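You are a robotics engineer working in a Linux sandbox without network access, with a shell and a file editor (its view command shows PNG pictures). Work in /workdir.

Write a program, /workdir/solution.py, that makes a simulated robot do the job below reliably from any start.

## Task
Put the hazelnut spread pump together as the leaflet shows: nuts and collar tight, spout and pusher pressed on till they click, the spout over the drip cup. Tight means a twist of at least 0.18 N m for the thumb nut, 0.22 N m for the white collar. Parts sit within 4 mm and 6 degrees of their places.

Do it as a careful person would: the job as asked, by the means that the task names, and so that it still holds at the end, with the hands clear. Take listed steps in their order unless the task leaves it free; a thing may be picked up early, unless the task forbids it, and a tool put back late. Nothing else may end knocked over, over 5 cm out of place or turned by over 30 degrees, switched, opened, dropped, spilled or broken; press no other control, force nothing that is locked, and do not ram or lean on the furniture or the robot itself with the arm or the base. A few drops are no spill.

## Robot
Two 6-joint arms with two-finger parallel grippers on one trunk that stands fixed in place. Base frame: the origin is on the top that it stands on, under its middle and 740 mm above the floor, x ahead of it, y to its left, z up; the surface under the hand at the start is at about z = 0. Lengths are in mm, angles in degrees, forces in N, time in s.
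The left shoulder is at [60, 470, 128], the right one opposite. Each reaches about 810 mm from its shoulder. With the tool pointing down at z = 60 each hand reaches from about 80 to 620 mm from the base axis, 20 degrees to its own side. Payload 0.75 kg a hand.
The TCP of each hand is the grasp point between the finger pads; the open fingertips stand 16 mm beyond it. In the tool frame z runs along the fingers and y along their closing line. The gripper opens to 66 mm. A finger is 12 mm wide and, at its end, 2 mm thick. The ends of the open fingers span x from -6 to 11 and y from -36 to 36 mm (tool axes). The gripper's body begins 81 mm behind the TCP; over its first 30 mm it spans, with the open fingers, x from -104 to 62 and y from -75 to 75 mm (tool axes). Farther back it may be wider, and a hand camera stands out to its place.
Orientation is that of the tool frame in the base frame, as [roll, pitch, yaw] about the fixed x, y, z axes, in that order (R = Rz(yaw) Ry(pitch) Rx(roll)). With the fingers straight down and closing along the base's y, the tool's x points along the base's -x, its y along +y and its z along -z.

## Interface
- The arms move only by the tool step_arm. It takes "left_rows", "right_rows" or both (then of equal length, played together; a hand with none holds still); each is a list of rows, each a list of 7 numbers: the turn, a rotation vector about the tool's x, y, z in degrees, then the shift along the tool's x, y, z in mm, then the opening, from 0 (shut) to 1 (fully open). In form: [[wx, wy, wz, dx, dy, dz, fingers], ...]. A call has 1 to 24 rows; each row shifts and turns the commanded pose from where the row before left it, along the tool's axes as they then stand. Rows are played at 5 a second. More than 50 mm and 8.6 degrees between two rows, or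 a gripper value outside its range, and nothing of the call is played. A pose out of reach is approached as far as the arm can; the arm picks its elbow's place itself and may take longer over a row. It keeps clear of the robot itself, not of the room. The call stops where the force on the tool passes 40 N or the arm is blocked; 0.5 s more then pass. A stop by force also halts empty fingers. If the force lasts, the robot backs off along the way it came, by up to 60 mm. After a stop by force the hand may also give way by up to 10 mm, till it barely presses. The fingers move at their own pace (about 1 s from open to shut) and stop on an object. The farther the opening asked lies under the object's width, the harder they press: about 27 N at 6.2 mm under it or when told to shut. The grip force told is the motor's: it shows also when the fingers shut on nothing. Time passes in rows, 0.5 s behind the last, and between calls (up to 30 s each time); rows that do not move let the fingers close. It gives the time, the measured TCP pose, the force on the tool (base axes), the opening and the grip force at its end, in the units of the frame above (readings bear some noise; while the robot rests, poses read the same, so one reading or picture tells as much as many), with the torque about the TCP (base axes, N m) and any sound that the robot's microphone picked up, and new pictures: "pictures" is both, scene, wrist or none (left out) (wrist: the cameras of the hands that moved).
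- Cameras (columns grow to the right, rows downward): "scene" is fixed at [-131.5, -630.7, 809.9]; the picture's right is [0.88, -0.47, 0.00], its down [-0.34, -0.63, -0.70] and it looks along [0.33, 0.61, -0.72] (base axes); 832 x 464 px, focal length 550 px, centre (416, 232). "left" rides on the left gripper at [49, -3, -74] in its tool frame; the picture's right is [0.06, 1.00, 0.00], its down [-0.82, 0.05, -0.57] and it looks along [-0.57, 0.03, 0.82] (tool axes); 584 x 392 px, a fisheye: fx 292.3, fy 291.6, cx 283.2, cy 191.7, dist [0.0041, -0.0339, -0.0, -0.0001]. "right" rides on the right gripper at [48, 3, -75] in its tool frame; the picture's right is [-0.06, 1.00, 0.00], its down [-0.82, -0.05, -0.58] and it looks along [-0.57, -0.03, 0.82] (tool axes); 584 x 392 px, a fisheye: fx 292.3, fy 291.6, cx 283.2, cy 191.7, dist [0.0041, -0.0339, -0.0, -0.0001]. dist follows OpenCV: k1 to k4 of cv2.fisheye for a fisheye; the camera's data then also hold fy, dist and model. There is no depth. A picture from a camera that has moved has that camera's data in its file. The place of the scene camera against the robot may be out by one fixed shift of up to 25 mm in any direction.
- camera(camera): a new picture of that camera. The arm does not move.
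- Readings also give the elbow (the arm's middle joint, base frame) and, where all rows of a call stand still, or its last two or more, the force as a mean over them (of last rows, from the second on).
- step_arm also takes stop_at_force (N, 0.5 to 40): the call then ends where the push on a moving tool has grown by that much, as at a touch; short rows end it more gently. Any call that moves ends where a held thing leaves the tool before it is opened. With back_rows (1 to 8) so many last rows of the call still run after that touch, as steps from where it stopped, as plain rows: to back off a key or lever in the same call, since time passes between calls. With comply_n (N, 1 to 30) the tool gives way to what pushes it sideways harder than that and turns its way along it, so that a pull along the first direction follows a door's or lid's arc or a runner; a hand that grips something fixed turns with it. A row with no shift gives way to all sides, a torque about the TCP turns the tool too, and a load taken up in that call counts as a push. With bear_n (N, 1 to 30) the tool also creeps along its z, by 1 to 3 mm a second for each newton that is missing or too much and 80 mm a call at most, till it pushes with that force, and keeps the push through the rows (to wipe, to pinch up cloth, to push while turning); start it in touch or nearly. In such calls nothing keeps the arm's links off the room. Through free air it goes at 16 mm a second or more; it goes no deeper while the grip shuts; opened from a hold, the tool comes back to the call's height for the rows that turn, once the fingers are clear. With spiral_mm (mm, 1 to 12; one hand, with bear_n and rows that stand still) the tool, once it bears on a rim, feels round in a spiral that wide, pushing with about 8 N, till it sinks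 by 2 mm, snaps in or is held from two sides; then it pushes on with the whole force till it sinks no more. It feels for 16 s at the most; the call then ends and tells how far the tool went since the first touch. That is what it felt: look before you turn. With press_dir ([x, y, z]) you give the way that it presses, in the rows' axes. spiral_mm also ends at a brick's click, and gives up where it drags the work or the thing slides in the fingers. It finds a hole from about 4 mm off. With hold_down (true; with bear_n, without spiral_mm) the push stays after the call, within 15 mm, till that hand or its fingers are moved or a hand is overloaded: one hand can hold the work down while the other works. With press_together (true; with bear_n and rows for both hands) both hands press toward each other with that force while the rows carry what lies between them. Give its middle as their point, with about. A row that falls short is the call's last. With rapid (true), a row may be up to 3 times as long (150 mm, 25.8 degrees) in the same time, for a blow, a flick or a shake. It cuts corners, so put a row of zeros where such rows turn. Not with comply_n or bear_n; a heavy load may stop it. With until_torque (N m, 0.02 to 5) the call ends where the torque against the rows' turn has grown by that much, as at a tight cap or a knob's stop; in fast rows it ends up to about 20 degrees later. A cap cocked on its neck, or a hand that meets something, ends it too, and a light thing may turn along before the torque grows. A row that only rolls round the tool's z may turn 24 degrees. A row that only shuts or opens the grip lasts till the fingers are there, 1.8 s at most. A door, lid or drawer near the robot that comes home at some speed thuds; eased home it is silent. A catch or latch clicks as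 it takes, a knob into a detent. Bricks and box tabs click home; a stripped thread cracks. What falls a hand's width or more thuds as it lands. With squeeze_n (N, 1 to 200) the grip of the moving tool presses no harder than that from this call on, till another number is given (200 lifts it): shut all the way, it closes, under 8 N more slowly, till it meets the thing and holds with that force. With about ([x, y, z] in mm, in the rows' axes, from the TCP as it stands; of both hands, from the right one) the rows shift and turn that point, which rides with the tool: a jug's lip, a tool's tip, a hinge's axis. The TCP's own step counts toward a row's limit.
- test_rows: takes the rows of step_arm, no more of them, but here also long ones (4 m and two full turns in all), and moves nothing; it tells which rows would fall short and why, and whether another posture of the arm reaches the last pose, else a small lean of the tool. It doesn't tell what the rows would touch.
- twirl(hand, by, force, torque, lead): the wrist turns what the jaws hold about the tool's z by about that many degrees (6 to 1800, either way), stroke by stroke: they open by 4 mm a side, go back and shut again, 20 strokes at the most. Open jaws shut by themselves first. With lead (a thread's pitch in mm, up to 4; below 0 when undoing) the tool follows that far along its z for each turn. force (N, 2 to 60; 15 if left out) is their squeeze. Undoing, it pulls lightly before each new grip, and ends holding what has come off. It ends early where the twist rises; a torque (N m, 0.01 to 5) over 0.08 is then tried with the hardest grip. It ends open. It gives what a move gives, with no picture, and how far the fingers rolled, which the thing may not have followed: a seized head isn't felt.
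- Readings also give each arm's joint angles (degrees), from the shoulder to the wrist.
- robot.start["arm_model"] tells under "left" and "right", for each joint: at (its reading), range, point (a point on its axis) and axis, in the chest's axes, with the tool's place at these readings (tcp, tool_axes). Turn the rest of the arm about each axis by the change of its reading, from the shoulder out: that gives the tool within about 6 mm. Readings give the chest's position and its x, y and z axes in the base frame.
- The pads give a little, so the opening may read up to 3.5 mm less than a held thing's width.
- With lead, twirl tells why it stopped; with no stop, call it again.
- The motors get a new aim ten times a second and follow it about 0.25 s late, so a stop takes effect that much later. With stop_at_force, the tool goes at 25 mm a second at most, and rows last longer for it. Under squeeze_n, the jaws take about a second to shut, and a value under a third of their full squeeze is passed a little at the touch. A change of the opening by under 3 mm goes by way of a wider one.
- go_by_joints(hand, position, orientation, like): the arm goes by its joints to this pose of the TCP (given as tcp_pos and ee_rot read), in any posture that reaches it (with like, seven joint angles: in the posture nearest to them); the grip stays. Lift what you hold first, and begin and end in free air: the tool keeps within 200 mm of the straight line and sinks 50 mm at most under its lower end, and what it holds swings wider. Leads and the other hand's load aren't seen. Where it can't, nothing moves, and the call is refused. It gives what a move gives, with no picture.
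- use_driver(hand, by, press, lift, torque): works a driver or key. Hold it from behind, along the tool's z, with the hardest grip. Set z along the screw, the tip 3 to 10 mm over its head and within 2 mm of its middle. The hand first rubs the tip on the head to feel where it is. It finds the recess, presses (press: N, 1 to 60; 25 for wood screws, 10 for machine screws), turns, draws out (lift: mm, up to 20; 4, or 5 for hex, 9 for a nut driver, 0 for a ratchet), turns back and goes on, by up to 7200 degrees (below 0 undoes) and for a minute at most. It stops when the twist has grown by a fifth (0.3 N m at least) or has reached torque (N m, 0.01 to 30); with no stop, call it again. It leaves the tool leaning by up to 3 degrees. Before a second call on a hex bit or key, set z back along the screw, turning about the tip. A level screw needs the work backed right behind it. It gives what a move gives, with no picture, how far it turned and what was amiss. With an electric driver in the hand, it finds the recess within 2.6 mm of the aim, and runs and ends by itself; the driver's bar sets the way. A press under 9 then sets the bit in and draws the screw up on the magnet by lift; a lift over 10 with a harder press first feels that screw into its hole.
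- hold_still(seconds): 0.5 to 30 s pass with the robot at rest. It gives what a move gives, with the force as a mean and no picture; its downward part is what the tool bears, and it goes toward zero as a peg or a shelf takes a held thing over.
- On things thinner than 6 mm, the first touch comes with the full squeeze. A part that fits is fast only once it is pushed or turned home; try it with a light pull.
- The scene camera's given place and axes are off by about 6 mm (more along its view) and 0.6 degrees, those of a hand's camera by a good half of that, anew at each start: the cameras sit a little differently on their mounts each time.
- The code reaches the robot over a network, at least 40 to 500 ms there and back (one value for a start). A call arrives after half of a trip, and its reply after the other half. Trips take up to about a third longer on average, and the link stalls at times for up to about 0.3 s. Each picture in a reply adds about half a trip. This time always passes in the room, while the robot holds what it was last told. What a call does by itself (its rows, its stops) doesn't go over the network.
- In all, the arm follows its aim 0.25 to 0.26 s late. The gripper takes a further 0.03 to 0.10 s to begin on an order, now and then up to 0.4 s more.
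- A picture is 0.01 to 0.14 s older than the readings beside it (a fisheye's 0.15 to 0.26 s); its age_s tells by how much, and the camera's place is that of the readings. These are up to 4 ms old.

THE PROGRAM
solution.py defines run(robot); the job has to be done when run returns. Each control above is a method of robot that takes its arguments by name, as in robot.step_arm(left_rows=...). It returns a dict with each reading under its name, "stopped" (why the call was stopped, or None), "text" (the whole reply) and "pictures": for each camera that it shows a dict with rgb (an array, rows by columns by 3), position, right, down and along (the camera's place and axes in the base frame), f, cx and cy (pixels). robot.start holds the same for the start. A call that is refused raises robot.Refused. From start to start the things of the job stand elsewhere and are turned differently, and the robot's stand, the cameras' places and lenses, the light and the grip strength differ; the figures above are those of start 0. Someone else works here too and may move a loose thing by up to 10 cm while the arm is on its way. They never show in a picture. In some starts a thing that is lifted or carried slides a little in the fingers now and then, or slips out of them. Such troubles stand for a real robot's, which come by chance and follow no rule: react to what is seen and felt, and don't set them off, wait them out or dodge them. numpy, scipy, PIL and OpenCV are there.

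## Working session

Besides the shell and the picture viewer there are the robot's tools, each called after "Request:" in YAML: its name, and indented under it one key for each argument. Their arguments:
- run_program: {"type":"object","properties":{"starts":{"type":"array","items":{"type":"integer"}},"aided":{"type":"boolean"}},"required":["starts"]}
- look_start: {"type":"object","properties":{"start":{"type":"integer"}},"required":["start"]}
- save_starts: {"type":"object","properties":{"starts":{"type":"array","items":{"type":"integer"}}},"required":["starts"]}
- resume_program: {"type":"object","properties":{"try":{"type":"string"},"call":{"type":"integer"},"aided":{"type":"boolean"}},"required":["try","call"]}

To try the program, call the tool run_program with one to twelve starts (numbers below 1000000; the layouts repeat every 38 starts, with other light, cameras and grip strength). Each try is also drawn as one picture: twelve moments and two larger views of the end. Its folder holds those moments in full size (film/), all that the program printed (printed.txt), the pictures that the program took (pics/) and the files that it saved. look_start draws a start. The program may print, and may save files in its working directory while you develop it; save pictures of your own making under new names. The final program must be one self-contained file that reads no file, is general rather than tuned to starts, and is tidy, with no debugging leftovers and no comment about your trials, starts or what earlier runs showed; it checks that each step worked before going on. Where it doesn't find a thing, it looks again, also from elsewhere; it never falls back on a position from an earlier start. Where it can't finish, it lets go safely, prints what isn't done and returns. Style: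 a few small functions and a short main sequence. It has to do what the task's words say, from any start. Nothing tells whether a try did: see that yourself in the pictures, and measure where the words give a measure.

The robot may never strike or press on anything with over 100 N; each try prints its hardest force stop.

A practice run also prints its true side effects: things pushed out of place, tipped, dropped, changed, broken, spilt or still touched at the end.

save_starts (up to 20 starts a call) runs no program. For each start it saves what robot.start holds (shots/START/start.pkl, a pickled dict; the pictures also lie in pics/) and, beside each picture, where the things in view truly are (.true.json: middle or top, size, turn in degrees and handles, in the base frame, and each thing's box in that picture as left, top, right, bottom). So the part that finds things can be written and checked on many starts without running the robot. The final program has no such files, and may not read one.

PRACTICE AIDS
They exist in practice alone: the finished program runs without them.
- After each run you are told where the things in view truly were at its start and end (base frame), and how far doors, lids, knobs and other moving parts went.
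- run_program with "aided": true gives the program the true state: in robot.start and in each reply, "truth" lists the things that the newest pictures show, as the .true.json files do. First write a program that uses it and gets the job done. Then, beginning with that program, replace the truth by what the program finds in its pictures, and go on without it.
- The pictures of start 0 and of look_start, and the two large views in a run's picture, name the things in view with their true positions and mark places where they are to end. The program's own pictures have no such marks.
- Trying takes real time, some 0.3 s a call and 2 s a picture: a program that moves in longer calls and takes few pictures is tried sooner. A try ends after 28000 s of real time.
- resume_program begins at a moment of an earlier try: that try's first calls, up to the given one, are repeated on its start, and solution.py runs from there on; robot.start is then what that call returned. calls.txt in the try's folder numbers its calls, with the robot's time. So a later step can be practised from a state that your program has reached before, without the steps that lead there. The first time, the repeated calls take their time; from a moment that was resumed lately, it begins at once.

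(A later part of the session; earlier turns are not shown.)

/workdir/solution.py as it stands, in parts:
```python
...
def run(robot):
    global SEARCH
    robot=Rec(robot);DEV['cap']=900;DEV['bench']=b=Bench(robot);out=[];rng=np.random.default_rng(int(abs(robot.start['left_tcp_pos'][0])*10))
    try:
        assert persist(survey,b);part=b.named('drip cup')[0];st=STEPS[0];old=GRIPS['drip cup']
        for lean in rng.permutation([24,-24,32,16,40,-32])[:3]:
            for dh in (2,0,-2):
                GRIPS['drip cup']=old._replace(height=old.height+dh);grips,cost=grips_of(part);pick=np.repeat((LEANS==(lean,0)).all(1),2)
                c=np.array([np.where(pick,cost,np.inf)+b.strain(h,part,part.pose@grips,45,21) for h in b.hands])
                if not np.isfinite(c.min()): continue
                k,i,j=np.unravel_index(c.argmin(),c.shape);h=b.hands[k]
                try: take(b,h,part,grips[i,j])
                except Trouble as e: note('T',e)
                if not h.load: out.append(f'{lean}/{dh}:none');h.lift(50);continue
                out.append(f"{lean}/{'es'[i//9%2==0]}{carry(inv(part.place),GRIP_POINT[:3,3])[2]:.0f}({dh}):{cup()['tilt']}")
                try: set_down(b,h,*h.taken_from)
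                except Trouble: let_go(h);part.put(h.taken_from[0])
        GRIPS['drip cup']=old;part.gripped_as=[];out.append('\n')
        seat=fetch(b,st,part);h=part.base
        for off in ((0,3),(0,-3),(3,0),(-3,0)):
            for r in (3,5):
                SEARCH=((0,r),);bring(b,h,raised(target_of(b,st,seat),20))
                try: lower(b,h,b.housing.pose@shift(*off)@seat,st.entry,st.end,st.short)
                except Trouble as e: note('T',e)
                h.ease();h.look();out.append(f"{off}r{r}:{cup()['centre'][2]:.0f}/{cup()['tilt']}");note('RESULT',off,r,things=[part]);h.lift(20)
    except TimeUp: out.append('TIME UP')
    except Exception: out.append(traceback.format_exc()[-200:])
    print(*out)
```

```bash
cd /workdir; sed -i "s/'es'\[i\/\/9%2==0\]/'es'[int(i\/\/9%2==0)]/" solution.py; grep -n "'es'" solution.py; cat dev/harness.py; cat src/a_geometry.py src/b_things.py
```

```text
17:                out.append(f"{lean}/{'es'[int(i//9%2==0)]}{carry(inv(part.place),GRIP_POINT[:3,3])[2]:.0f}({dh}):{cup()['tilt']}")
"""Runs the src modules with logging (development only)."""
import sys,glob,pickle,time,os,traceback,hashlib,resource
sys.path.insert(0,'/workdir/dev')
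for f in sorted(glob.glob('/workdir/src/*.py')): exec(compile(open(f).read(),f,'exec'))
from lab import Log,load
exec(open('/workdir/dev/common.py').read())
cv2.setNumThreads(1)
np.set_printoptions(precision=1,suppress=True,linewidth=250,legacy='1.25')
LOG=[];DEV=dict(n=0,bench=None,calls=0,truth=[],t=0,cap=1e9,out=None,states=None,fresh=0)
class TimeUp(BaseException): pass
def say(*a):
    if DEV['out'] is None: DEV['out']=open('log.txt','w')
    print(*a,file=DEV['out'],flush=True)
class Rec(Log):
    def __getattr__(s,n):
        g=Log.__getattr__(s,n)
        def f(**kw):
            if DEV['t']>DEV['cap']: raise TimeUp
            try: r=g(**kw)
            except s.Refused as e: say('   REFUSED',n,e);raise
            DEV['calls']+=1;DEV['t']=r.get('time',DEV['t'])
            if r.get('truth'): DEV['truth']=r['truth']
            ex=[l for l in r['text'].split('\n') if l and not l.startswith(('left_','right_','chest','time','truth','stopped','stops so','head pan')) and 'stops so far' not in l and 'allow a turn' not in l]
            if ex and n not in('camera','test_rows') or 'click' in r['text']: say('   TEXT',DEV['calls'],n,ex)
            if r.get('stopped'): say('   STOP',DEV['calls'],r['stopped'][:150])
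            return r
        return f
def state(b):
    idx={id(o):i for i,o in enumerate(b.hands+b.scene)}
    return dict(calls=DEV['calls'],table=b.table and (b.table.size,b.table.place),surveys=b.surveys,
      hands=[{k:(idx.get(id(v)) if k=='load' else (v[0],idx.get(id(v[1]))) if k=='taken_from' else {a:c for a,c in v.items() if a not in('pictures','truth')} if k=='reply' else v) for k,v in h.__dict__.items() if k not in('robot','other')} for h in b.hands],
      scene=[(t.name,idx.get(id(t.base)),t.place,t.seat) for t in b.scene])
def note(*a,shot=None,things=(),parts=False,quiet=False):
    a=[round(float(x),2) if isinstance(x,(float,np.floating)) else x for x in a];b=DEV['bench']
    if shot is not None:
        DEV['n']+=1;a=[f"<{DEV['n']}>"]+a;im=draw(shot,list(things),b.scene);cv2.imwrite(f"n{DEV['n']:03d}.jpg",im,[1,90])
        if DEV['states'] is None: DEV['states']=open('states.pkl','wb')
        pickle.dump(dict(state(b),n=DEV['n'],call=shot.call,hand=shot.arm.name,joints=shot.joints,gap=shot.gap,error=shot.error,truth=DEV['truth'],tag=a[1]),DEV['states']);DEV['states'].flush()
        if parts: a.append(' '.join(f"{t.name[:4]}:{match(t,[shot],b.scene):.2f}" for t in things[1:]))
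    for t in things[-1:]: a.append(true_note(t))
    say(f"[{DEV['calls']} {DEV['t']:.0f}]",*a)
_look=Hand.look
def look(s): x=_look(s);x.call=DEV['calls'];return x
Hand.look=look
def true_note(t):
    T=[x for x in DEV['truth'] if NAMES.get(x['name'])==t.name]
    if not T: return ''
    x=min(T,key=lambda x:norm(x['centre']-t.centre()));H=[h for h in DEV['truth'] if 'housing' in h['name']];B=DEV['bench'].housing
    if H and norm((t.centre()-B.pose[:3,3])[:2])<150 and (t.base is not None):
        Hp=true_pose(H[0]);return f"| mine {carry(inv(B.pose),t.centre())} t{np.degrees(np.arccos(min(1,t.pose[2,2]))):.1f} true {carry(inv(Hp),x['centre'])} t{x['tilt']} y{(x['yaw']-H[0]['yaw']+180)%360-180:.0f} {x['foot_top_z']}"
    return f"| mine-true {t.centre()-x['centre']} t{np.degrees(np.arccos(min(1,t.pose[2,2]))):.1f}/{x['tilt']}"
def save(bench,name): pickle.dump(state(bench),open(name,'wb'));say('saved',name,'at call',DEV['calls'])
def revive(st,robot=None):
    b=Bench.__new__(Bench);b.robot=robot;b.hands=[Hand.__new__(Hand) for _ in SIDES];b.scene=[Thing(n,p) for n,_,p,_ in st['scene']];O=b.hands+b.scene;b.surveys=st['surveys'];b.troubled=False
    for t,(_,i,_,seat) in zip(b.scene,st['scene']): t.base=None if i is None else O[i];t.seat=seat
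    for h,d in zip(b.hands,st['hands']):
        h.allowed={};h.__dict__.update(d);h.robot=robot;h.load=None if d['load'] is None else O[d['load']]
        if 'taken_from' in d: h.taken_from=(d['taken_from'][0],None if d['taken_from'][1] is None else O[d['taken_from'][1]])
    b.hands[0].other,b.hands[1].other=b.hands[::-1]
    b.table=Solid('table',st['table'][0],-5000,5000,0,st['table'][1]);DEV['bench']=b;DEV['calls']=st['calls'];return b
def restore(robot,name): return revive(pickle.load(open(name,'rb')),robot)
def trial(robot,steps,cap,skippable=(),bench=None):
    robot=Rec(robot);DEV['cap']=cap;out=[];t0=time.time()
    if bench: b=restore(robot,bench)
    else: DEV['bench']=b=Bench(robot)
    try:
        if not bench:
            assert persist(survey,b);save(b,'survey.pkl')
        for i in steps:
            t=DEV['t'];ok=persist(do_step,b,STEPS[i]);out.append(f"{STEPS[i].name[:4]}{'' if ok else ' FAIL'} {DEV['t']-t:.0f}");save(b,f'step{i}.pkl')
            if not ok:
                persist(clear_hands,b)
                if i not in skippable: break
        persist(clear_hands,b)
    except TimeUp: out.append('TIME UP')
    except Exception: say(traceback.format_exc());out.append('CRASH '+traceback.format_exc()[-300:])
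    print(' | '.join(out),f"| sim {DEV['t']:.0f} real {time.time()-t0:.0f} cpu {time.process_time():.0f} rss {resource.getrusage(0).ru_maxrss//1024}")
def drop_test(robot,cap):
    robot=Rec(robot);DEV['cap']=cap;DEV['bench']=b=Bench(robot);out=[]
    def ends(st): return b.housing.pose@shift(*st.spot,SEATS[st.name]+st.end),max(st.entry-st.end,0)+20
    def drop(b,st):
        if b.troubled: clear_hands(b);return
        part=b.named(st.name)[-1 if st.spot[0]<0 else 0];m=choose_move(b,st,part)
        if m.cost>5.5: m=min(m,b.choose_grip(part,part.pose,part.pose,45),key=lambda m:m.cost)
        if m.hand is None: return
        note('== drop',st.name,m.cost);h=m.hand;take(b,h,part,m.grip);h.load=None;part.put(NOWHERE)
        h.grip(h.gap()+4);h.call('hold_still',seconds=1);let_go(h)
    def right(b,st,part):
        if b.troubled: clear_hands(b);return
        f=b.choose_ferry(part,*ends(st));note('== right',st.name,f.cost,f.hand and np.degrees(np.arcsin(-f.grip[2,0])),'direct',choose_move(b,st,part).cost,things=[part])
        if f.hand is None: out.append(st.name[:4]+' nohand');return
        take(b,f.hand,part,f.grip);set_down(b,f.hand,f.end);x=f.hand.look();note('  after',match(part,[x],b.scene),shot=x,things=[part]);out.append(st.name[:4]+' set')
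    try:
        assert persist(survey,b);save(b,'survey.pkl')
        for st in STEPS[::-1]: persist(drop,b,st)
        clear_hands(b);save(b,'dropped.pkl');find_things(b,look_over_table(b));save(b,'found.pkl')
        for st in STEPS:
            part=b.named(st.name)[-1 if st.spot[0]<0 else 0]
            if part.pose[2,2]<.5 and st.name!='ball': persist(right,b,st,part)
        persist(clear_hands,b)
    except TimeUp: out.append('TIME UP')
    except Exception: say(traceback.format_exc());out.append('CRASH '+traceback.format_exc()[-300:])
    print(' | '.join(out),f"| sim {DEV['t']:.0f}")
def with_drops(names):
    global take
    real,left=take,set(names)
    def take(b,h,part,grip):
        real(b,h,part,grip)
        if part.name in left:
            left.discard(part.name);h.grip(h.gap()+5);h.call('hold_still',seconds=1);h.grip(0);raise Trouble('TEST DROP '+part.name[:4])
"""Puts the hazelnut spread pump together as its leaflet shows.

The hand cameras survey the table and calibrate the arms. Then each part is
found, gripped, measured in the fingers, brought to its place and checked there.
Lengths are in mm, angles in degrees; a pose is a 4 x 4 matrix.
"""
import collections
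import contextlib
import functools
import itertools
import re

import cv2
import numpy as np
from numpy.linalg import inv, norm
from scipy.linalg import block_diag
from scipy.optimize import least_squares
from scipy.spatial.transform import Rotation


class Trouble(Exception):
    """A step did not work out."""


# ---------------------------------------------------------------- poses and arms

SIDES = {"left": 1, "right": -1}
UPPER_ARM, FOREARM, WRIST, CRANK = 305.94, 300.0, 199.7, 11.31
JOINT_RANGE = np.array([(-175, 175), (-104, 70), (2, 178), (-175, 175), (-105, 126), (-175, 175)])


def shift(x=0.0, y=0.0, z=0.0):
    pose = np.tile(np.eye(4), np.broadcast(x, y, z).shape + (1, 1))
    pose[..., 0, 3], pose[..., 1, 3], pose[..., 2, 3] = x, y, z
    return pose


def turn(axis, angle):
    i, j = {"x": (1, 2), "y": (2, 0), "z": (0, 1)}[axis]
    pose, angle = np.tile(np.eye(4), np.shape(angle) + (1, 1)), np.radians(angle)
    pose[..., i, i] = pose[..., j, j] = np.cos(angle)
    pose[..., j, i], pose[..., i, j] = np.sin(angle), -np.sin(angle)
    return pose


def raised(pose, height):
    return shift(z=height) @ pose


def moved_to(pose, point):
    return shift(*point - pose[:3, 3]) @ pose


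def heading(pose):
    return np.degrees(np.arctan2(pose[1, 0], pose[0, 0]))


def upright(pose):
    """That pose, standing flat on the table."""
    return shift(*pose[:2, 3]) @ turn("z", heading(pose))


def about(pivot, move):
    """A move, given in a pivot's frame, as one in the base frame."""
    return pivot @ move @ inv(pivot)


def as_pose(steps):
    """Rotation vector and shift (six numbers) to a pose."""
    steps = np.array(steps, float)
    pose = shift(*steps[..., 3:].T)
    pose[..., :3, :3] = Rotation.from_rotvec(steps[..., :3], degrees=True).as_matrix()
    return pose


def as_steps(pose):
    return np.concatenate([Rotation.from_matrix(pose[..., :3, :3]).as_rotvec(degrees=True), pose[..., :3, 3]], -1)


def carry(pose, points):
    return np.asarray(points, float) @ np.swapaxes(pose[..., :3, :3], -1, -2) + (
        pose[:3, 3] if pose.ndim == 2 else pose[..., None, :3, 3])


def unit(vectors):
    return vectors / (norm(vectors, axis=-1, keepdims=True) + 1e-12)


def grid(*axes):
    return [a.ravel() for a in np.meshgrid(*axes, indexing="ij")]


def links(side, joints):
    """Poses of the elbow, the wrist and the tool."""
    q = np.moveaxis(np.asarray(joints, float), -1, 0)
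    elbow = shift(60, 470 * side, 128) @ turn("z", -side * q[0]) @ turn("y", q[1]) @ shift(60, 0, 300)
    wrist = elbow @ turn("y", q[2]) @ turn("z", -side * q[3]) @ shift(z=FOREARM) @ turn("y", q[4])
    return elbow, wrist, wrist @ turn("z", -side * q[5]) @ shift(z=WRIST)


def joints_for(side, tool):
    """Joint angles (elbow up) for tool poses, and the wrist's distance from the shoulder."""
    x, y, z = np.moveaxis(tool[..., :3, 3] - WRIST * tool[..., :3, 2] - (60, 470 * side, 128), -1, 0)
    reach = np.sqrt(x * x + y * y + z * z)
    d = np.clip(reach, 20, UPPER_ARM + FOREARM - 0.5)
    bearing = np.degrees(np.arctan2(y, x))
    lean = np.degrees(np.arctan2(np.hypot(x, y), z) - np.arccos((UPPER_ARM**2 + d * d - FOREARM**2) / (2 * UPPER_ARM * d)))
    bend = 180 - np.degrees(np.arccos((UPPER_ARM**2 + FOREARM**2 - d * d) / (2 * UPPER_ARM * FOREARM)))
    rest = turn("y", -lean - bend) @ turn("z", -bearing) @ tool
    wrist = np.degrees([-side * np.arctan2(rest[..., 1, 2], rest[..., 0, 2]), np.arccos(np.clip(rest[..., 2, 2], -1, 1)),
                        -side * np.arctan2(rest[..., 2, 1], -rest[..., 2, 0])])
    return np.stack([-side * bearing, lean - CRANK, bend + CRANK, *wrist], -1), reach


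class Arm:
    """An arm's kinematics, with the errors of its readings as far as they are known."""

    def __init__(self, name, reply):
        self.name, self.side, self.reply = name, SIDES[name], reply
        self.shoulder = np.array([60.0, 470 * self.side, 128])
        self.errors = np.zeros(12)  # six joint offsets, the base's shift, the camera's turn
        picture = reply["pictures"][name]
        camera = shift(*picture["position"])
        camera[:3, :3] = Rotation.from_matrix(np.array([picture[k] for k in ("right", "down", "along")]).T).as_matrix()
        self.sighted = inv(self.reading()) @ camera

    def reading(self):
        pose = shift(*self.reply[self.name + "_tcp_pos"])
        pose[:3, :3] = Rotation.from_euler("xyz", self.reply[self.name + "_ee_rot"], degrees=True).as_matrix()
        return pose

    def joints(self):
        return joints_for(self.side, self.reading())[0]

    def gap(self):
        return self.reply[self.name + "_finger_gap"]

    def tool(self, joints=None):
        joints = self.joints() if joints is None else joints
        return shift(*self.errors[6:9]) @ links(self.side, joints + self.errors[:6])[2]

    def solve(self, tool):
        joints, reach = joints_for(self.side, shift(*-self.errors[6:9]) @ tool)
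        return joints - self.errors[:6], reach

    def mount(self):
        return shift(z=8) @ as_pose([*self.errors[9:], 0, 0, -8]) @ self.sighted
# ---------------------------------------------------------------- things

def stretch(start, end, count):
    """Points along a line, each with the step that it stands for."""
    step = (np.array(end, float) - start) / count
    return np.hstack([start + np.outer(np.arange(count) + 0.5, step), np.tile(step, (count, 1))])


def rim(size, height):
    """Points and steps around a circle (size is its radius) or a rectangle (its half widths)."""
    if np.isscalar(size):
        count = int(24 + size)
        angle = np.arange(count) * 2 * np.pi / count
        x, y, step = size * np.cos(angle), size * np.sin(angle), 2 * np.pi / count
        return np.c_[x, y, 0 * x + height, -y * step, x * step, 0 * x]
    corners = np.array([(1, 1, 1), (-1, 1, 1), (-1, -1, 1), (1, -1, 1)]) * (*size, height)
    return np.vstack([stretch(corners[i - 1], corners[i], int(8 + size[1 - i % 2] / 4)) for i in range(4)])


class Solid:
    """A cylinder, a box or (without height) a ball, along the z of its place. Without a colour it shows no edges."""

    def __init__(self, colour, size, low, high, bore=0, place=np.eye(4)):
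        self.colour, self.size, self.low, self.high, self.bore, self.place = colour, size, low, high, bore, place
        self.round, self.ball = np.isscalar(size), low == high
        self.rims = [rim(size, low), rim(size, high)] + ([rim(bore, high)] if bore else [])

    def edges(self, eye):
        """Points and steps along the edges and, as seen from the eye, the outline."""
        if self.ball:
            to_eye = eye - (0, 0, self.low)
            share = min(self.size**2 / (to_eye @ to_eye), 0.9)
            facing = turn("z", np.degrees(np.arctan2(eye[1], eye[0]))) @ turn("y", np.degrees(np.arccos(unit(to_eye)[2])))
            outline = rim(self.size * np.sqrt(1 - share), share * norm(to_eye))
            return np.hstack([carry(shift(z=self.low) @ facing, outline[:, :3]), outline[:, 3:] @ facing[:3, :3].T])
        if self.round:
            angles = np.arctan2(eye[1], eye[0]) + np.arccos(min(1, self.size / (np.hypot(*eye[:2]) + 1e-9))) * np.array([1, -1])
            feet = self.size * np.c_[np.cos(angles), np.sin(angles)]
        else:
            feet = np.array([(1, 1), (-1, 1), (-1, -1), (1, -1)]) * self.size
        count = int(4 + (self.high - self.low) / 5)
        return np.vstack(self.rims + [stretch((*foot, self.low), (*foot, self.high), count) for foot in feet])

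    def hides(self, eye, points):
        """Which points it hides from the eye."""
        way = points - eye + 1e-9

        def between(axis, low, high):
            a, b = (low - eye[axis]) / way[:, axis], (high - eye[axis]) / way[:, axis]
            return np.minimum(a, b), np.maximum(a, b)

        def within(size, margin):
            if np.isscalar(size):
                a, b = (way[:, :2] ** 2).sum(1), way[:, :2] @ eye[:2]
                root = np.sqrt(np.maximum(b * b - a * (eye[:2] @ eye[:2] - (size + margin) ** 2), 0))
                return (-b - root) / a, (-b + root) / a
            (a, b), (c, d) = (between(i, -size[i] - margin, size[i] + margin) for i in (0, 1))
            return np.maximum(a, c), np.minimum(b, d)

        core = 0.65 * self.size if self.ball else -0.1
        (a, b), (c, d) = within(core if self.ball else self.size, -0.1), between(2, self.low - core, self.high + core)
        enters, leaves = np.maximum(np.maximum(a, c), 0), np.minimum(np.minimum(b, d), 1 - 0.3 / norm(way, axis=1))
        a, b = within(self.bore, 0.1) if self.bore else (1, 0)
        return (leaves > enters + 1e-6) & ~((a <= enters) & (b >= leaves))

    def distance(self, points):
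        """How far points lie outside of it (negative inside), its bore counting as filled."""
        x, y, z = np.moveaxis(points, -1, 0)
        if self.ball:
            return np.sqrt(x * x + y * y + (z - self.low) ** 2) - self.size
        outside = [np.hypot(x, y) - self.size] if self.round else [abs(x) - self.size[0], abs(y) - self.size[1]]
        outside.append(np.maximum(self.low - z, z - self.high))
        return np.sqrt(sum(np.maximum(o, 0) ** 2 for o in outside)) + np.minimum(np.max(outside, 0), 0)


class Coil(Solid):
    """The spring: a tube from afar; from near by, ten turns of wire that hide nothing, the first and the last one closed."""

    def edges(self, eye):
        if norm(eye - (0, 0, 35)) > 200:
            return super().edges(eye)
        turns = np.linspace(-5, 5, 161)
        wire = np.c_[-10.9 * np.sin(2 * np.pi * turns), 10.9 * np.cos(2 * np.pi * turns), 35 + 2 * turns + 6.05 * turns.clip(-4, 4)]
        steps = np.gradient(wire, axis=0)
        return np.vstack([np.c_[wire + half * unit(np.cross(steps, wire - eye)), steps] for half in (0.75, -0.75)])

    def hides(self, eye, points):
        return super().hides(eye, points) & (norm(eye - (0, 0, 35)) > 200)


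STUDS, NOWHERE, FOOT = [shift(x=72), shift(x=-72)], shift(z=-1000), 105
SHAPES = {
    "housing": [Solid("light", (88, 66), 0, 82.5, 50.5), Solid("light", (42, 38), 0, 9, (36.5, 29), shift(y=-102)),
                Solid("light", (60, 0.1), 37, 73, 0, shift(y=-66)), Solid(None, 51, 0, 13)]
    + [Solid("light", *size, 0, stud) for stud in STUDS for size in ((8, 82.5, 105), (2.8, 105, 127))],
    "drip cup": [Solid("dark", (34, 26.2), 0, 17.8)],
    "liner": [Solid("yellow", 48.75, 0, 93, 46.9)],
    "cover": [Solid("dark", (88, 52), 0, 5.8), Solid("dark", 20.6, 11.3, 23, 16.8), Solid(None, 19.5, 5.8, 11.3, 16.8)]
    + [Solid("dark", 3.65, 5.6, 5.81, 0, stud) for stud in STUDS],
    "thumb nut": [Solid("yellow", 13.6, 5.3, 16, 3.2), Solid("yellow", 10.4, 0, 5.3)],
    "barrel": [Solid("light", 16, 2, 108), Solid("light", 20.7, 108, 122, 13.8), Solid(None, 14, 0, 2)],
    "ball": [Solid("light", 7.8, 8, 8)],
    "spring": [Coil("light", 11.8, 0.5, 69.5, 10.2)],
    "piston": [Solid("blue", 12.3, 0, 17.1), Solid("light", 5.9, 17.1, 91.5)],
    "collar": [Solid("light", 27.1, 0, 28, 6.45)],
    "portion ring": [Solid("red", 11.9, 0, 15.9, 6.35)],
    "spout": [Solid("light", 13.4, 0, 25.4), Solid("light", 5, 25.4, 37), Solid(None, 4.8, 0, 20, 0, shift(y=-102)),
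              Solid("light", 4.85, 13.4, 102, 0, shift(z=18.2) @ turn("x", 90.4))],
    "pusher": [Solid("brown", 20, 7.2, 17.2), Solid("brown", 10, 0, 7.2),
               Solid("brown", 19.5, 0, 0, 0, shift(z=17.2) @ np.diag([1, 1, 0.2, 1]))],
    "block": [Solid("light", (120, 30), 0, 28)]
    + [Solid("dark", size, 27.8, 28.01, 0, shift(x)) for x, size in ((-90, 17), (-25, 13), (35, 13))],
    "leaflet": [Solid("light", (210, 1.5), 0, 305, 0, shift(y=-95) @ turn("x", -30)), Solid("light", (210, 96), 0, 3.5)],
    "stand": [Solid("dark", 52, 0, 110), Solid("dark", 32, 0, 520, 0, shift(z=107) @ turn("y", -18.5))]
    + [Solid("dark", FOOT, 0, 220, 0, shift(60, y)) for y in (470, -470)],
}


class Thing:
    """Something that stands on the table, sits on another thing or is held in a hand."""

    def __init__(self, name, pose=None):
        self.name, self.solids, self.base, self.place, self.seat = name, SHAPES[name], None, pose, None
        self.coloured = [s for s in self.solids if s.colour]
        self.hull = np.vstack([carry(s.place, s.edges(np.array([1e4, 0, 0]))[:, :3]) for s in self.solids])
        self.middle = (self.hull.min(0) + self.hull.max(0)) / 2
        self.radius = norm(self.hull - self.middle, axis=1).max()
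        self.missed_at, self.gripped_as = [], []
        self.round = all(s.round and np.allclose(s.place[:2, 2:], 0) for s in self.solids)

    @property
    def pose(self):
        return self.place if self.base is None else self.base.pose @ self.place

    def put(self, pose, base=None):
        self.base, self.place = base, pose if base is None else inv(base.pose) @ pose

    def centre(self):
        return carry(self.pose, self.middle)

    def resting(self, tilt):
        """Its pose when it rests on the table with that tilt, its middle over the origin."""
        pose = tilt @ shift(*-self.middle)
        return shift(z=-carry(pose, self.hull)[:, 2].min()) @ pose

    def lies(self):
        return self.pose[2, 2] < 0.9

    def lay_down(self):
        pose = self.pose if self.lies() else upright(self.pose)
        self.put(raised(pose, -carry(pose, self.hull)[:, 2].min()))

    def unspin(self, earlier):
        """Hands its turn about its axis since an earlier pose over to its solids, so that a grip planned for it stays the same."""
        spin = turn("z", heading(inv(earlier) @ self.pose))
        self.place = self.place @ inv(spin)
        for solid in self.solids:
            solid.place = spin @ solid.place

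    def miss(self):
        """It is not where it was taken to be: that spot counts for less when it is looked for again."""
        self.missed_at.append(self.centre())
        self.put(NOWHERE)

    def rides_on(self, other):
        return self is other or self.base is other

    def edges(self, eye):
        found = []
        for solid in self.coloured:
            pose = self.pose @ solid.place
            edges = solid.edges(carry(inv(pose), eye))
            found.append(np.hstack([carry(pose, edges[:, :3]), edges[:, 3:] @ pose[:3, :3].T]))
        return np.vstack(found)

    def hides(self, eye, points):
        to_centre, hidden = self.centre() - eye, np.zeros(len(points), bool)
        near = norm(np.cross(unit(points - eye), to_centre), axis=1) < self.radius
        for solid in self.solids if near.any() else ():
            back = inv(self.pose @ solid.place)
            hidden[near] |= solid.hides(carry(back, eye), carry(back, points[near]))
        return hidden

    def distance(self, points):
        return np.min([s.distance(carry(inv(self.pose @ s.place), points)) for s in self.solids], 0)
```

```bash
cd /workdir; cat src/e_hand.py src/f_planning.py
```

```text
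# ---------------------------------------------------------------- moving a hand

WIDEST, FARTHEST, OVER_ALL = 66, 595, 170
SLACK = 3.2  # how far the shoulder may hang behind its aim at most
STIFFNESS = np.array([4, 4, 4, 1.5, 1.5, 1.5])  # N m a degree
REST = np.array([15.0, -25, 95, 5, 120, -45])
GRIP_POINT, WRIST_POINT = shift(1, 0, 8), (0, 0, -WRIST)
BODY_BALLS = np.array([(x, y, -98, 26) for x in (0, -20) for y in (-60, -30, 0, 30, 60)] + [(x, 0, -106, 28) for x in (-40, -62, -84)]
                      + [(48, 0, -86, 24), (0, 0, -135, 48), (0, 0, -185, 48)])


def swung(pose, pivot, point, way):
    """A pose turned about a pivot so that a point (both in its own frame) goes a short way."""
    pivot, point = carry(pose, [pivot, point])
    arm = point - pivot
    return shift(*pivot) @ as_pose([*np.degrees(np.cross(arm, way) / (arm @ arm)), 0, 0, 0]) @ shift(*-pivot) @ pose


def blend(start, end, shares):
    """Poses on the straight way from one pose to another."""
    poses = start @ as_pose(np.outer(shares, as_steps(inv(start) @ end) * (1, 1, 1, 0, 0, 0)))
    poses[:, :3, 3] += np.outer(shares, end[:3, 3] - start[:3, 3])
    return poses


def rows_needed(start, end, pace):
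    steps = as_steps(inv(start) @ end)
    return max(norm(steps[:3]) / 8, norm(steps[3:]) / pace)


def finger_balls(gap):
    """Balls (x, y, z and radius in the tool's frame) along the outer edges of the fingers."""
    back, across, side = grid([0, 9, 20, 33, 47, 60, 73], [0, 0.5, 1], [1, -1])
    x = (1 - across) * (-2.4 - 0.36 * back) + across * (7.5 + 0.28 * back)
    return np.c_[x, side * (gap / 2 + 1.3 + 0.43 * back), 15.7 - back, back / 9]


class Hand(Arm):
    """An arm that moves. It is sent to a goal (joint angles) plus a bias that makes up for the joints' give."""

    def __init__(self, robot, name):
        super().__init__(name, robot.start)
        self.robot, self.other, self.load, self.opening, self.clicks = robot, self, None, WIDEST, 0
        self.aim, self.allowed = self.reading(), {}
        self.start_anew()

    @property
    def pose(self):
        return self.tool()

    def meant(self):
        return self.tool(self.goal)

    def push(self):
        """How hard the hand bears down, beyond the joints' friction."""
        return self.reply.get(self.name + "_mean force", self.reply[self.name + "_ft_force"])[2] - 3.5

    def twist(self):
        """The torque against a right-hand turn about the tool's z, beyond the joint's friction."""
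        return -np.dot(self.reply[self.name + "_ft_torque"], self.reading()[:3, 2]) - 0.05

    def spans(self, part):
        width = GRIPS[part.name].width
        return max(width - (13 if part.name == "barrel" else 4), 0.9) < self.gap() < width + 5

    def holds(self):
        return self.load is not None and self.spans(self.load)

    def call(self, control, **arguments):
        self.reply = self.other.reply = getattr(self.robot, control)(**arguments)
        self.clicks += bool(re.search("heard.*(click|snap)", self.reply["text"]))

    def start_anew(self):
        """Goes on from where the hand is, with a bias that keeps it from hanging below its goal."""
        self.goal, self.bias, self.slack = self.joints(), np.array([0, -SLACK, 0, 0, 0, 0]), SLACK

    def fix_aim(self):
        """Gives the arm its commanded pose outright, as rows only change it. To be done in free air."""
        aim = links(self.side, self.goal + self.bias)[2]
        angles = Rotation.from_matrix(aim[:3, :3]).as_euler("xyz", degrees=True)
        with contextlib.suppress(self.robot.Refused):
            self.call("go_by_joints", hand=self.name, position=aim[:3, 3].tolist(), orientation=angles.tolist(),
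                      like=self.reply[self.name + "_joint angles"])
            self.aim = aim

    def send(self, steps, still, **options):
        """Plays steps; tells whether they got to the end or were stopped by the torque asked for."""
        rows = [[*map(float, step), self.opening / WIDEST] for step in steps + [np.zeros(6)] * still]
        for first in range(0, len(rows), 24):
            self.call("step_arm", **{self.name + "_rows": rows[first:first + 24]}, **options)
            if why := self.reply["stopped"]:
                self.aim, self.other.aim, self.goal = self.reading(), self.other.reading(), self.joints()
                if "torque" not in why:
                    raise Trouble(why)
                self.play([self.goal], still=0)
                return False
            if "would meet" in self.reply["text"]:
                self.aim, self.goal = self.reading(), self.joints()
                raise Trouble("the arm comes too near the robot itself")
        return True

    def may_reach(self, pose, gap):
        """Whether the robot lets the hand come down to a pose; close to the arm's own foot, it is asked."""
        out, key = (pose[:3, 3] - self.shoulder) * (1, 1, 0), pose.round(2).tobytes()
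        if norm(out) < 200 and key not in self.allowed:
            above, there = self.solve(raised(shift(*-unit(out)) @ pose, np.array([150, 0])))[0]
            path = [self.aim, *links(self.side, np.vstack([np.linspace(self.goal, above, 12)[1:], there]))[2]]
            rows = [[*map(float, as_steps(inv(a) @ b)), gap / WIDEST] for a, b in zip(path, path[1:])]
            answer = self.robot.test_rows(**{self.name + "_rows": rows})["text"]
            note("    ask", norm(out), np.degrees(np.arcsin(pose[:2, 2] @ unit(out)[:2])), np.degrees(np.arcsin(pose[:2, 1] @ unit(out)[:2])), answer[:150])  # dev
            self.allowed[key] = not re.search("no clear posture|would meet", answer)
        return self.allowed.get(key, True)

    def play(self, path, still=2):
        """Takes the joints along a path."""
        steps = []
        for self.goal in path:
            aim = links(self.side, self.goal + self.bias)[2]
            for pose in blend(self.aim, aim, np.linspace(0, 1, int(rows_needed(self.aim, aim, 48) / 1.03) + 2)[1:]):
                steps.append(as_steps(inv(self.aim) @ pose))
                self.aim = pose
        self.send(steps, still)

    def roll(self, by, pace=24, still=1, **options):
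        """Turns the last joint alone."""
        count = int(abs(by) / pace) + 1
        self.goal, self.aim = self.goal - (0, 0, 0, 0, 0, self.side * by), self.aim @ turn("z", by)
        return self.send([(0, 0, by / count, 0, 0, 0)] * count, still, **options)

    def grip(self, opening, squeeze=200):
        self.opening = min(opening, WIDEST)
        self.send([], 1, squeeze_n=squeeze)

    def arc(self, start, end):
        """A path on which all joints turn evenly."""
        rough = self.tool(np.linspace(start, end, 9))
        count = max(sum(rows_needed(a, b, 40) for a, b in zip(rough, rough[1:])), abs(end - start).max() / 7)
        return np.linspace(start, end, int(count * 1.1) + 2)[1:]

    def rise(self, pose, height, pace=30):
        """A path straight up from a pose, as far as that is within reach and the elbow does not swing far back."""
        poses = raised(pose, np.linspace(0, height, int(height / pace) + 2))
        wrist = poses[:, :3, 3] - WRIST * poses[:, :3, 2] - self.shoulder
        nearest, farthest = np.sqrt(np.maximum([FOREARM**2 - (wrist[:, 2] - 290) ** 2, (FARTHEST + 4) ** 2 - wrist[:, 2] ** 2], 0))
        out = norm(wrist[:, :2], axis=1)
        poses[:, :2, 3] += unit(wrist[:, :2]) * (np.clip(out, nearest - 100, farthest) - out)[:, None]
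        return np.clip(self.solve(poses)[0], *(JOINT_RANGE + (2, -2)).T)

    def ease(self):
        """Stops bearing on anything, and stays where it is."""
        self.bias = np.array([0, -1.2, -0.3, 0, 0, 0])
        self.play([self.joints()], still=1)

    def lift(self, height):
        self.start_anew()
        self.play(self.rise(self.pose, height, 14)[1:], still=3)

    def nudge(self, pose, tip, drop, gain, force=0):
        """Goes so far down, or bears down so much harder. With a gain, it also makes up for the error of the tip (a point
        in the tool's frame) sideways from a pose; as the large joints stick, the wrist alone does that for the last mm."""
        now, here = self.joints(), self.pose
        level = raised(pose, (carry(here, tip) - carry(pose, tip))[2])
        off = (carry(here, WRIST_POINT) - carry(level, WRIST_POINT)) * (1, 1, 0)
        level = swung(level, tip, WRIST_POINT, unit(off) * min(norm(off), 2.5))
        end = self.solve(raised(blend(here, level, [gain])[0], -drop))[0]
        levers = (carry(here, tip) - carry(self.tool(now + np.eye(6)), [tip])[:, 0])[:, 2] / np.radians(1000)
        self.bias = np.clip(self.bias + self.goal - now + force * levers / STIFFNESS, -5, 5)
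        if abs(end[1] - now[1]) > 0.1 and self.push() < 3:
            self.bias[1] = min(self.bias[1], -self.slack) if end[1] < now[1] else max(self.bias[1], -0.8)
        self.play(np.linspace(now, end, int(rows_needed(here, self.tool(end), 7)) + 2)[1:])
        if self.joints()[1] < now[1] - 0.1:
            self.slack = (self.joints() - self.goal - self.bias)[1]

    def settle(self, pose, tips=GRIP_POINT[None, :3, 3], near=0.5):
        """Comes down to a pose in steps, till the tips (points in the tool's frame) are there."""
        lowest, highest = -2 - near, 2.5 * near
        for count in range(24):
            miss = carry(self.pose, tips) - carry(pose, tips)
            aside, above = norm(miss[:, :2], axis=1).max(), miss[:, 2].mean()
            note("      settle", count, miss.mean(0), as_steps(inv(pose) @ self.pose)[:3], self.joints() - self.goal - self.bias, self.push(), quiet=True)  # dev
            if self.push() > 12:
                raise Trouble("the hand meets something")
            if aside < near * (1 + count / 8) and lowest < above < highest:
                return note("settled", count, aside, above, as_steps(inv(pose) @ self.pose)[:3])  # dev
                return
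            drop = max(0.7 * above, above - 8, 2) if above > highest else min(above, -4) if above < lowest else 0
            self.nudge(pose, tips.mean(0), drop, 1 if drop > 6 else 0.7)
        if aside > 4 * near or abs(above) > 4:
            raise Trouble("the hand does not come to rest at its place")

    def look(self):
        return Shot(self, self.robot.camera(camera=self.name)["pictures"][self.name])
# ---------------------------------------------------------------- planning

TURNS = np.arange(0, 360, 10)
LEANS = np.array([(lean, 0) for lean in (*range(-48, 49, 8), 60, 75, 90)]  # each with how far the hand keeps short of the part
                 + [(lean, short) for lean in (-48, -32, 32, 48) for short in (4, 8, 12)])
WORK_RANGE = np.array([(-25, 125), (-30, 66), (6, 165), (-120, 120), (15, 122), (-171, 171)])
APPROACH_GAP, RELEASE_GAP, SWING = 18, 10, 20
AWKWARD, HARD = 5.5, 12  # costs of a Move
Grip = collections.namedtuple("Grip", "height width wall", defaults=[0])
Move = collections.namedtuple("Move", "cost hand grip end")
GRIPS = {"drip cup": Grip(12.5, 2.4, (26.5, 34)), "liner": Grip(79, 2.6, 47.8), "cover": Grip(17, 43), "thumb nut": Grip(12.5, 26.3),
         "barrel": Grip(118, 40.5), "ball": Grip(11, 15.5), "spring": Grip(60, 23), "piston": Grip(80, 11.5), "collar": Grip(18, 54),
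         "portion ring": Grip(12.5, 23.5), "spout": Grip(36, 10), "pusher": Grip(14, 39.5)}


def grips_of(part):
    """The tool's poses in a part's frame, by turn about the part's axis and by lean, and what speaks against each."""
    height, width, wall = GRIPS[part.name]
    turns, ways, sides = np.meshgrid(TURNS, range(len(LEANS)), [1, -1] if wall else [0], indexing="ij")
    (leans, short), off = np.moveaxis(LEANS[ways], -1, 0), np.resize(wall, 2)[turns // 90 % 2] * sides
    heights = np.minimum(height + np.minimum(abs(leans), 40) / 20, np.where(leans > 50, part.hull[:, 2].max() - 4, np.inf))
    poses = (turn("z", turns) @ shift(-np.sign(leans) * short, off, heights)
             @ turn("y", 180 - leans) @ shift(z=-3.5 * (leans > 50)) @ inv(GRIP_POINT))
    cost = (leans / np.where(leans > 0, 24, 12)) ** 2 + np.where((turns % 90 > 0) & (not np.isscalar(wall)), np.inf, 0)
    cost += np.where((short > 0) & (not 20 < width < 30), np.inf, 4 * short)
    cost += 2 * np.cos(np.radians(turns)) ** 2 * (part.name == "cover")  # it cannot rock along the closing line
    balls = BODY_BALLS if wall else np.vstack([BODY_BALLS, finger_balls(width + 4)])
    for solid in part.solids:
        cost[(solid.distance(carry(inv(solid.place) @ poses, balls[:, :3])) < balls[:, 3]).any(-1)] = np.inf
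    return poses.reshape(len(TURNS), -1, 4, 4), cost.reshape(len(TURNS), -1)


def shaft_grips(part):
    """The tool's poses, in a lying part's frame, from above along its longest piece, and what speaks against each."""
    shaft = max(part.solids, key=lambda solid: solid.high - solid.low)
    shares, rolls, leans = grid(np.linspace(0.2, 0.8, 5), (0, 180), range(-45, 46, 15))
    places = part.pose @ shaft.place @ shift(z=shaft.low + shares * (shaft.high - shaft.low))
    level = shift(*places[:, :3, 3].T) @ turn("z", heading(places[0] @ turn("y", 90)) + rolls)
    return inv(part.pose) @ level @ turn("y", 180 - leans) @ shift(z=-3.5) @ inv(GRIP_POINT), (leans / 24) ** 2 + (4 * shares - 1.6) ** 2


class Bench:
    """The robot's hands and all that is known of the table."""

    def __init__(self, robot):
        self.robot, self.hands = robot, [Hand(robot, name) for name in SIDES]
        self.hands[0].other, self.hands[1].other = self.hands[::-1]
        self.scene, self.table, self.surveys, self.troubled = [], None, 0, False

    def named(self, name):
        return [thing for thing in self.scene if thing.name == name]

    @property
    def housing(self):
        return self.named("housing")[0]

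    def clearance(self, hand, joints, gap, apart=None, load=()):
        """How near the arm, with points of a load in the tool's frame, comes to anything at each of these joint angles."""
        elbow, wrist, tool = shift(*hand.errors[6:9]) @ np.array(links(hand.side, joints + hand.errors[:6]))
        balls = np.vstack([finger_balls(gap), BODY_BALLS] + [(*point, 3) for point in load])
        forearm = np.linspace(elbow[:, :3, 3], wrist[:, :3, 3], 6, axis=1)
        points, radii = np.hstack([carry(tool, balls[:, :3]), forearm]), np.r_[balls[:, 3], [45] * 6]
        walls = np.where(points[..., 0] > 100, 60 - self.table.distance(carry(inv(self.table.place), points)), 99)
        room = np.minimum(3 * points[..., 2] - 2 * radii, walls)
        for thing in self.scene:
            near = norm(points - thing.centre(), axis=-1) < thing.radius + 90
            if thing is not apart and near.any():
                room[near] = np.minimum(room[near], thing.distance(points[near]))
        return (room - radii).min(1)

    def strain(self, hand, part, tools, lift, gap, slant=0.15):
        """What speaks against each of these tool poses, to be reached from so much above; infinite where one won't do."""
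        cost = np.where(abs(tools[..., 2, 1]) < slant, 0.0, np.inf)
        for height in (lift, lift / 2, 0):
            joints, reach = hand.solve(raised(tools, height))
            cost[((joints < WORK_RANGE[:, 0]) | (joints > WORK_RANGE[:, 1])).any(-1) | (reach > FARTHEST)] = np.inf
            left = np.isfinite(cost)
            if left.any():
                room = self.clearance(hand, joints[left], gap, part)
                cost[left] += (np.where(room < -4, np.inf, 3 / (1 + room.clip(0)) - 5 * room.clip(None, 0)) + (np.maximum(reach[left] - 555, 0) / 45) ** 2
                               + (joints[left, 3] / 120) ** 2 + (joints[left, 5] / 250) ** 2)
        return cost

    def choose_grip(self, part, start, end, lift):
        """The best Move of a part from one pose to another, or to one that looks alike."""
        grips, cost = grips_of(part)
        width, best = GRIPS[part.name].width, Move(np.inf, None, None, None)
        opened = min(width + APPROACH_GAP, WIDEST)
        alike = range(len(TURNS)) if part.round else [0] if part.name == "spout" else [0, len(TURNS) // 2]
        for hand in self.hands:
            taking = cost + self.strain(hand, part, start @ grips, 45, opened)
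            for earlier in part.gripped_as:
                taking += 2 * np.exp(-norm((start @ grips - earlier)[..., :3, :3], axis=(-1, -2)) ** 2 / 0.6)
            if np.isfinite(taking).any():
                leaving = self.strain(hand, part, end @ grips, lift, min(width + RELEASE_GAP, WIDEST))
                both = np.array([taking + np.roll(leaving, -k, 0) for k in alike])
                while both.min() < best.cost:
                    k, i, j = np.unravel_index(both.argmin(), both.shape)
                    if hand.may_reach(start @ grips[i, j], opened):
                        best = Move(both.min(), hand, grips[i, j], end @ turn("z", TURNS[alike[k]]))
                    both[:, i, j] = np.inf
        return best

    def free_spots(self, part, lying=False):
        """Upright poses on the table with room to stand or to lie there, first those that both hands reach well."""
        spots = np.transpose(grid(np.arange(100, 501, 25), np.arange(-400, 401, 25), [12]))
        room = np.min([t.distance(spots) for t in self.scene if not t.rides_on(part)]
                      + [-self.table.distance(carry(inv(self.table.place), spots))], 0)
        middle = part.middle * (1, 1, 0)
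        spots = spots[room > (part.radius if lying else norm((part.hull - middle)[:, :2], axis=1).max()) + 25]
        while len(spots):
            spot = spots[norm((spots - (230, 0, 12)) * (1, 1.5, 0), axis=1).argmin()]
            spots = spots[norm(spots - spot, axis=1) > 70]
            for yaw in [0] if part.round else range(0, 360 if part.name == "spout" else 180, 60):
                yield shift(*spot[:2]) @ turn("z", yaw) @ shift(*-middle)

    def choose_ferry(self, part, end, lift):
        """The first Move of two that take a part to a pose by way of the table, where an awkward grip matters less."""
        best, least = Move(np.inf, None, None, None), np.inf
        for count, spot in enumerate(self.free_spots(part)):
            if least < 5 + count / 2:
                break
            if (move := self.choose_grip(part, part.pose, spot, 45)).cost / 2 < least:
                if (cost := 2 + move.cost / 2 + self.choose_grip(part, spot, end, lift).cost) < least:
                    best, least = move, cost
        return best._replace(cost=least)

    def choose_relaying(self, part):
        """The best Move of a lying part, held by its shaft, to a spot and a heading from which it is easily stood up."""
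        grips, cost = shaft_grips(part)
        gap, best = min(GRIPS[part.name].width + APPROACH_GAP, WIDEST), Move(np.inf, None, None, None)
        taking = [cost + self.strain(hand, part, part.pose @ grips, 45, gap) for hand in self.hands]
        for count, (spot, yaw) in enumerate(itertools.product(self.free_spots(part, lying=True), range(0, 360, 30))):
            if best.cost <= np.min(taking) + 6 + count / 12:
                break
            end = spot @ turn("z", yaw) @ shift(*-part.centre()[:2]) @ part.pose
            both = np.add(taking, [self.strain(hand, part, end @ grips, 45, gap) for hand in self.hands])
            if both.min() < best.cost and (total := both.min() + self.choose_grip(part, end, spot, 45).cost) < best.cost:
                k, i = np.unravel_index(both.argmin(), both.shape)
                best = Move(total, self.hands[k], grips[i], end)
        return best

    def choose_stroke(self, part):
        """The hand, its pose in the part's frame and the rolls from there, for turning a part about its axis."""
        best, rolls, (height, width, _) = (0, None, None, None), np.arange(-150, 151, 10), GRIPS[part.name]
        seat = self.housing.pose @ part.seat
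        for hand, lean, aside in itertools.product(self.hands, range(0, 43, 3), (0, 30, -30)):
            x, y, _ = carry(inv(seat), hand.shoulder)
            middle = (turn("z", np.degrees(np.arctan2(-y, -x)) + aside) @ shift(z=height + lean / 20)
                      @ turn("y", 180 - lean) @ shift(z=-GRIP_POINT[2, 3]))
            tools = seat @ np.concatenate([middle @ turn("z", rolls), turn("z", [SWING, -SWING]) @ middle])
            fine = np.isfinite(self.strain(hand, part, tools, 8, width + RELEASE_GAP, min(0.27, 9 / width)))
            fine = fine[:-2] & fine[-2:].all()
            first, last = rolls[~fine & (rolls <= 0)].max(initial=-160) + 10, rolls[~fine & (rolls >= 0)].min(initial=160) - 10
            if first <= -20 <= 20 <= last and (merit := (last - first) / (1 + lean / 10 + abs(aside) / 200)) > best[0]:
                best = merit, hand, middle, (first, last)
        if not best[0]:
            raise Trouble(f"no hand can turn the {part.name}")
        return best[1:]

    def go_to(self, hand, pose):
        """Takes a hand to a pose, or somewhat above it, over everything; the other hand makes room."""
        if abs(hand.other.goal - REST).max() > 1:
            self.park(hand.other)
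        across = self.way_across(hand, pose)
        hand.play(np.vstack([across, hand.rise(pose, max(hand.tool(across[-1])[2, 3] - pose[2, 3], 0))[-2::-1]]), still=3)

    def way_across(self, hand, pose):
        """Takes a hand up; gives its path from there to above a pose."""
        hand.start_anew()
        load = carry(hand.load.place, hand.load.hull[::9]) if hand.load else np.zeros((0, 3))
        low, ways = np.vstack([finger_balls(hand.gap())[:, :3], BODY_BALLS[:, :3] * 1.2, load]), []
        for height, tuck in itertools.product(OVER_ALL + np.arange(0, 161, 40), (0, 0.5, 1)):
            up, down = (hand.rise(p, max(height - carry(p, low)[:, 2].min(), 0)) for p in (hand.pose, pose))
            between = (up[-1] + down[-1]) / 2
            between += tuck * (REST - between) * (0, 1, 1, 0, 1, 0)
            across = np.vstack([hand.arc(up[-1], between), hand.arc(between, down[-1])])
            ways.append((self.clearance(hand, np.vstack([up[-1:], across]), hand.gap(), hand.load, load).min(), up, across))
            if ways[-1][0] > 25:
                break
        room, up, across = max(ways, key=lambda way: way[0])
        if room < 25: note("travel", hand.name, len(ways), room)  # dev
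        if room < 3:
            raise Trouble("there is no free way for the hand")
        hand.play(up[1:], still=0)
        hand.fix_aim()
        return across

    def park(self, hand):
        across = self.way_across(hand, hand.tool(REST))
        hand.play(np.vstack([across, hand.arc(across[-1], REST)]))
```

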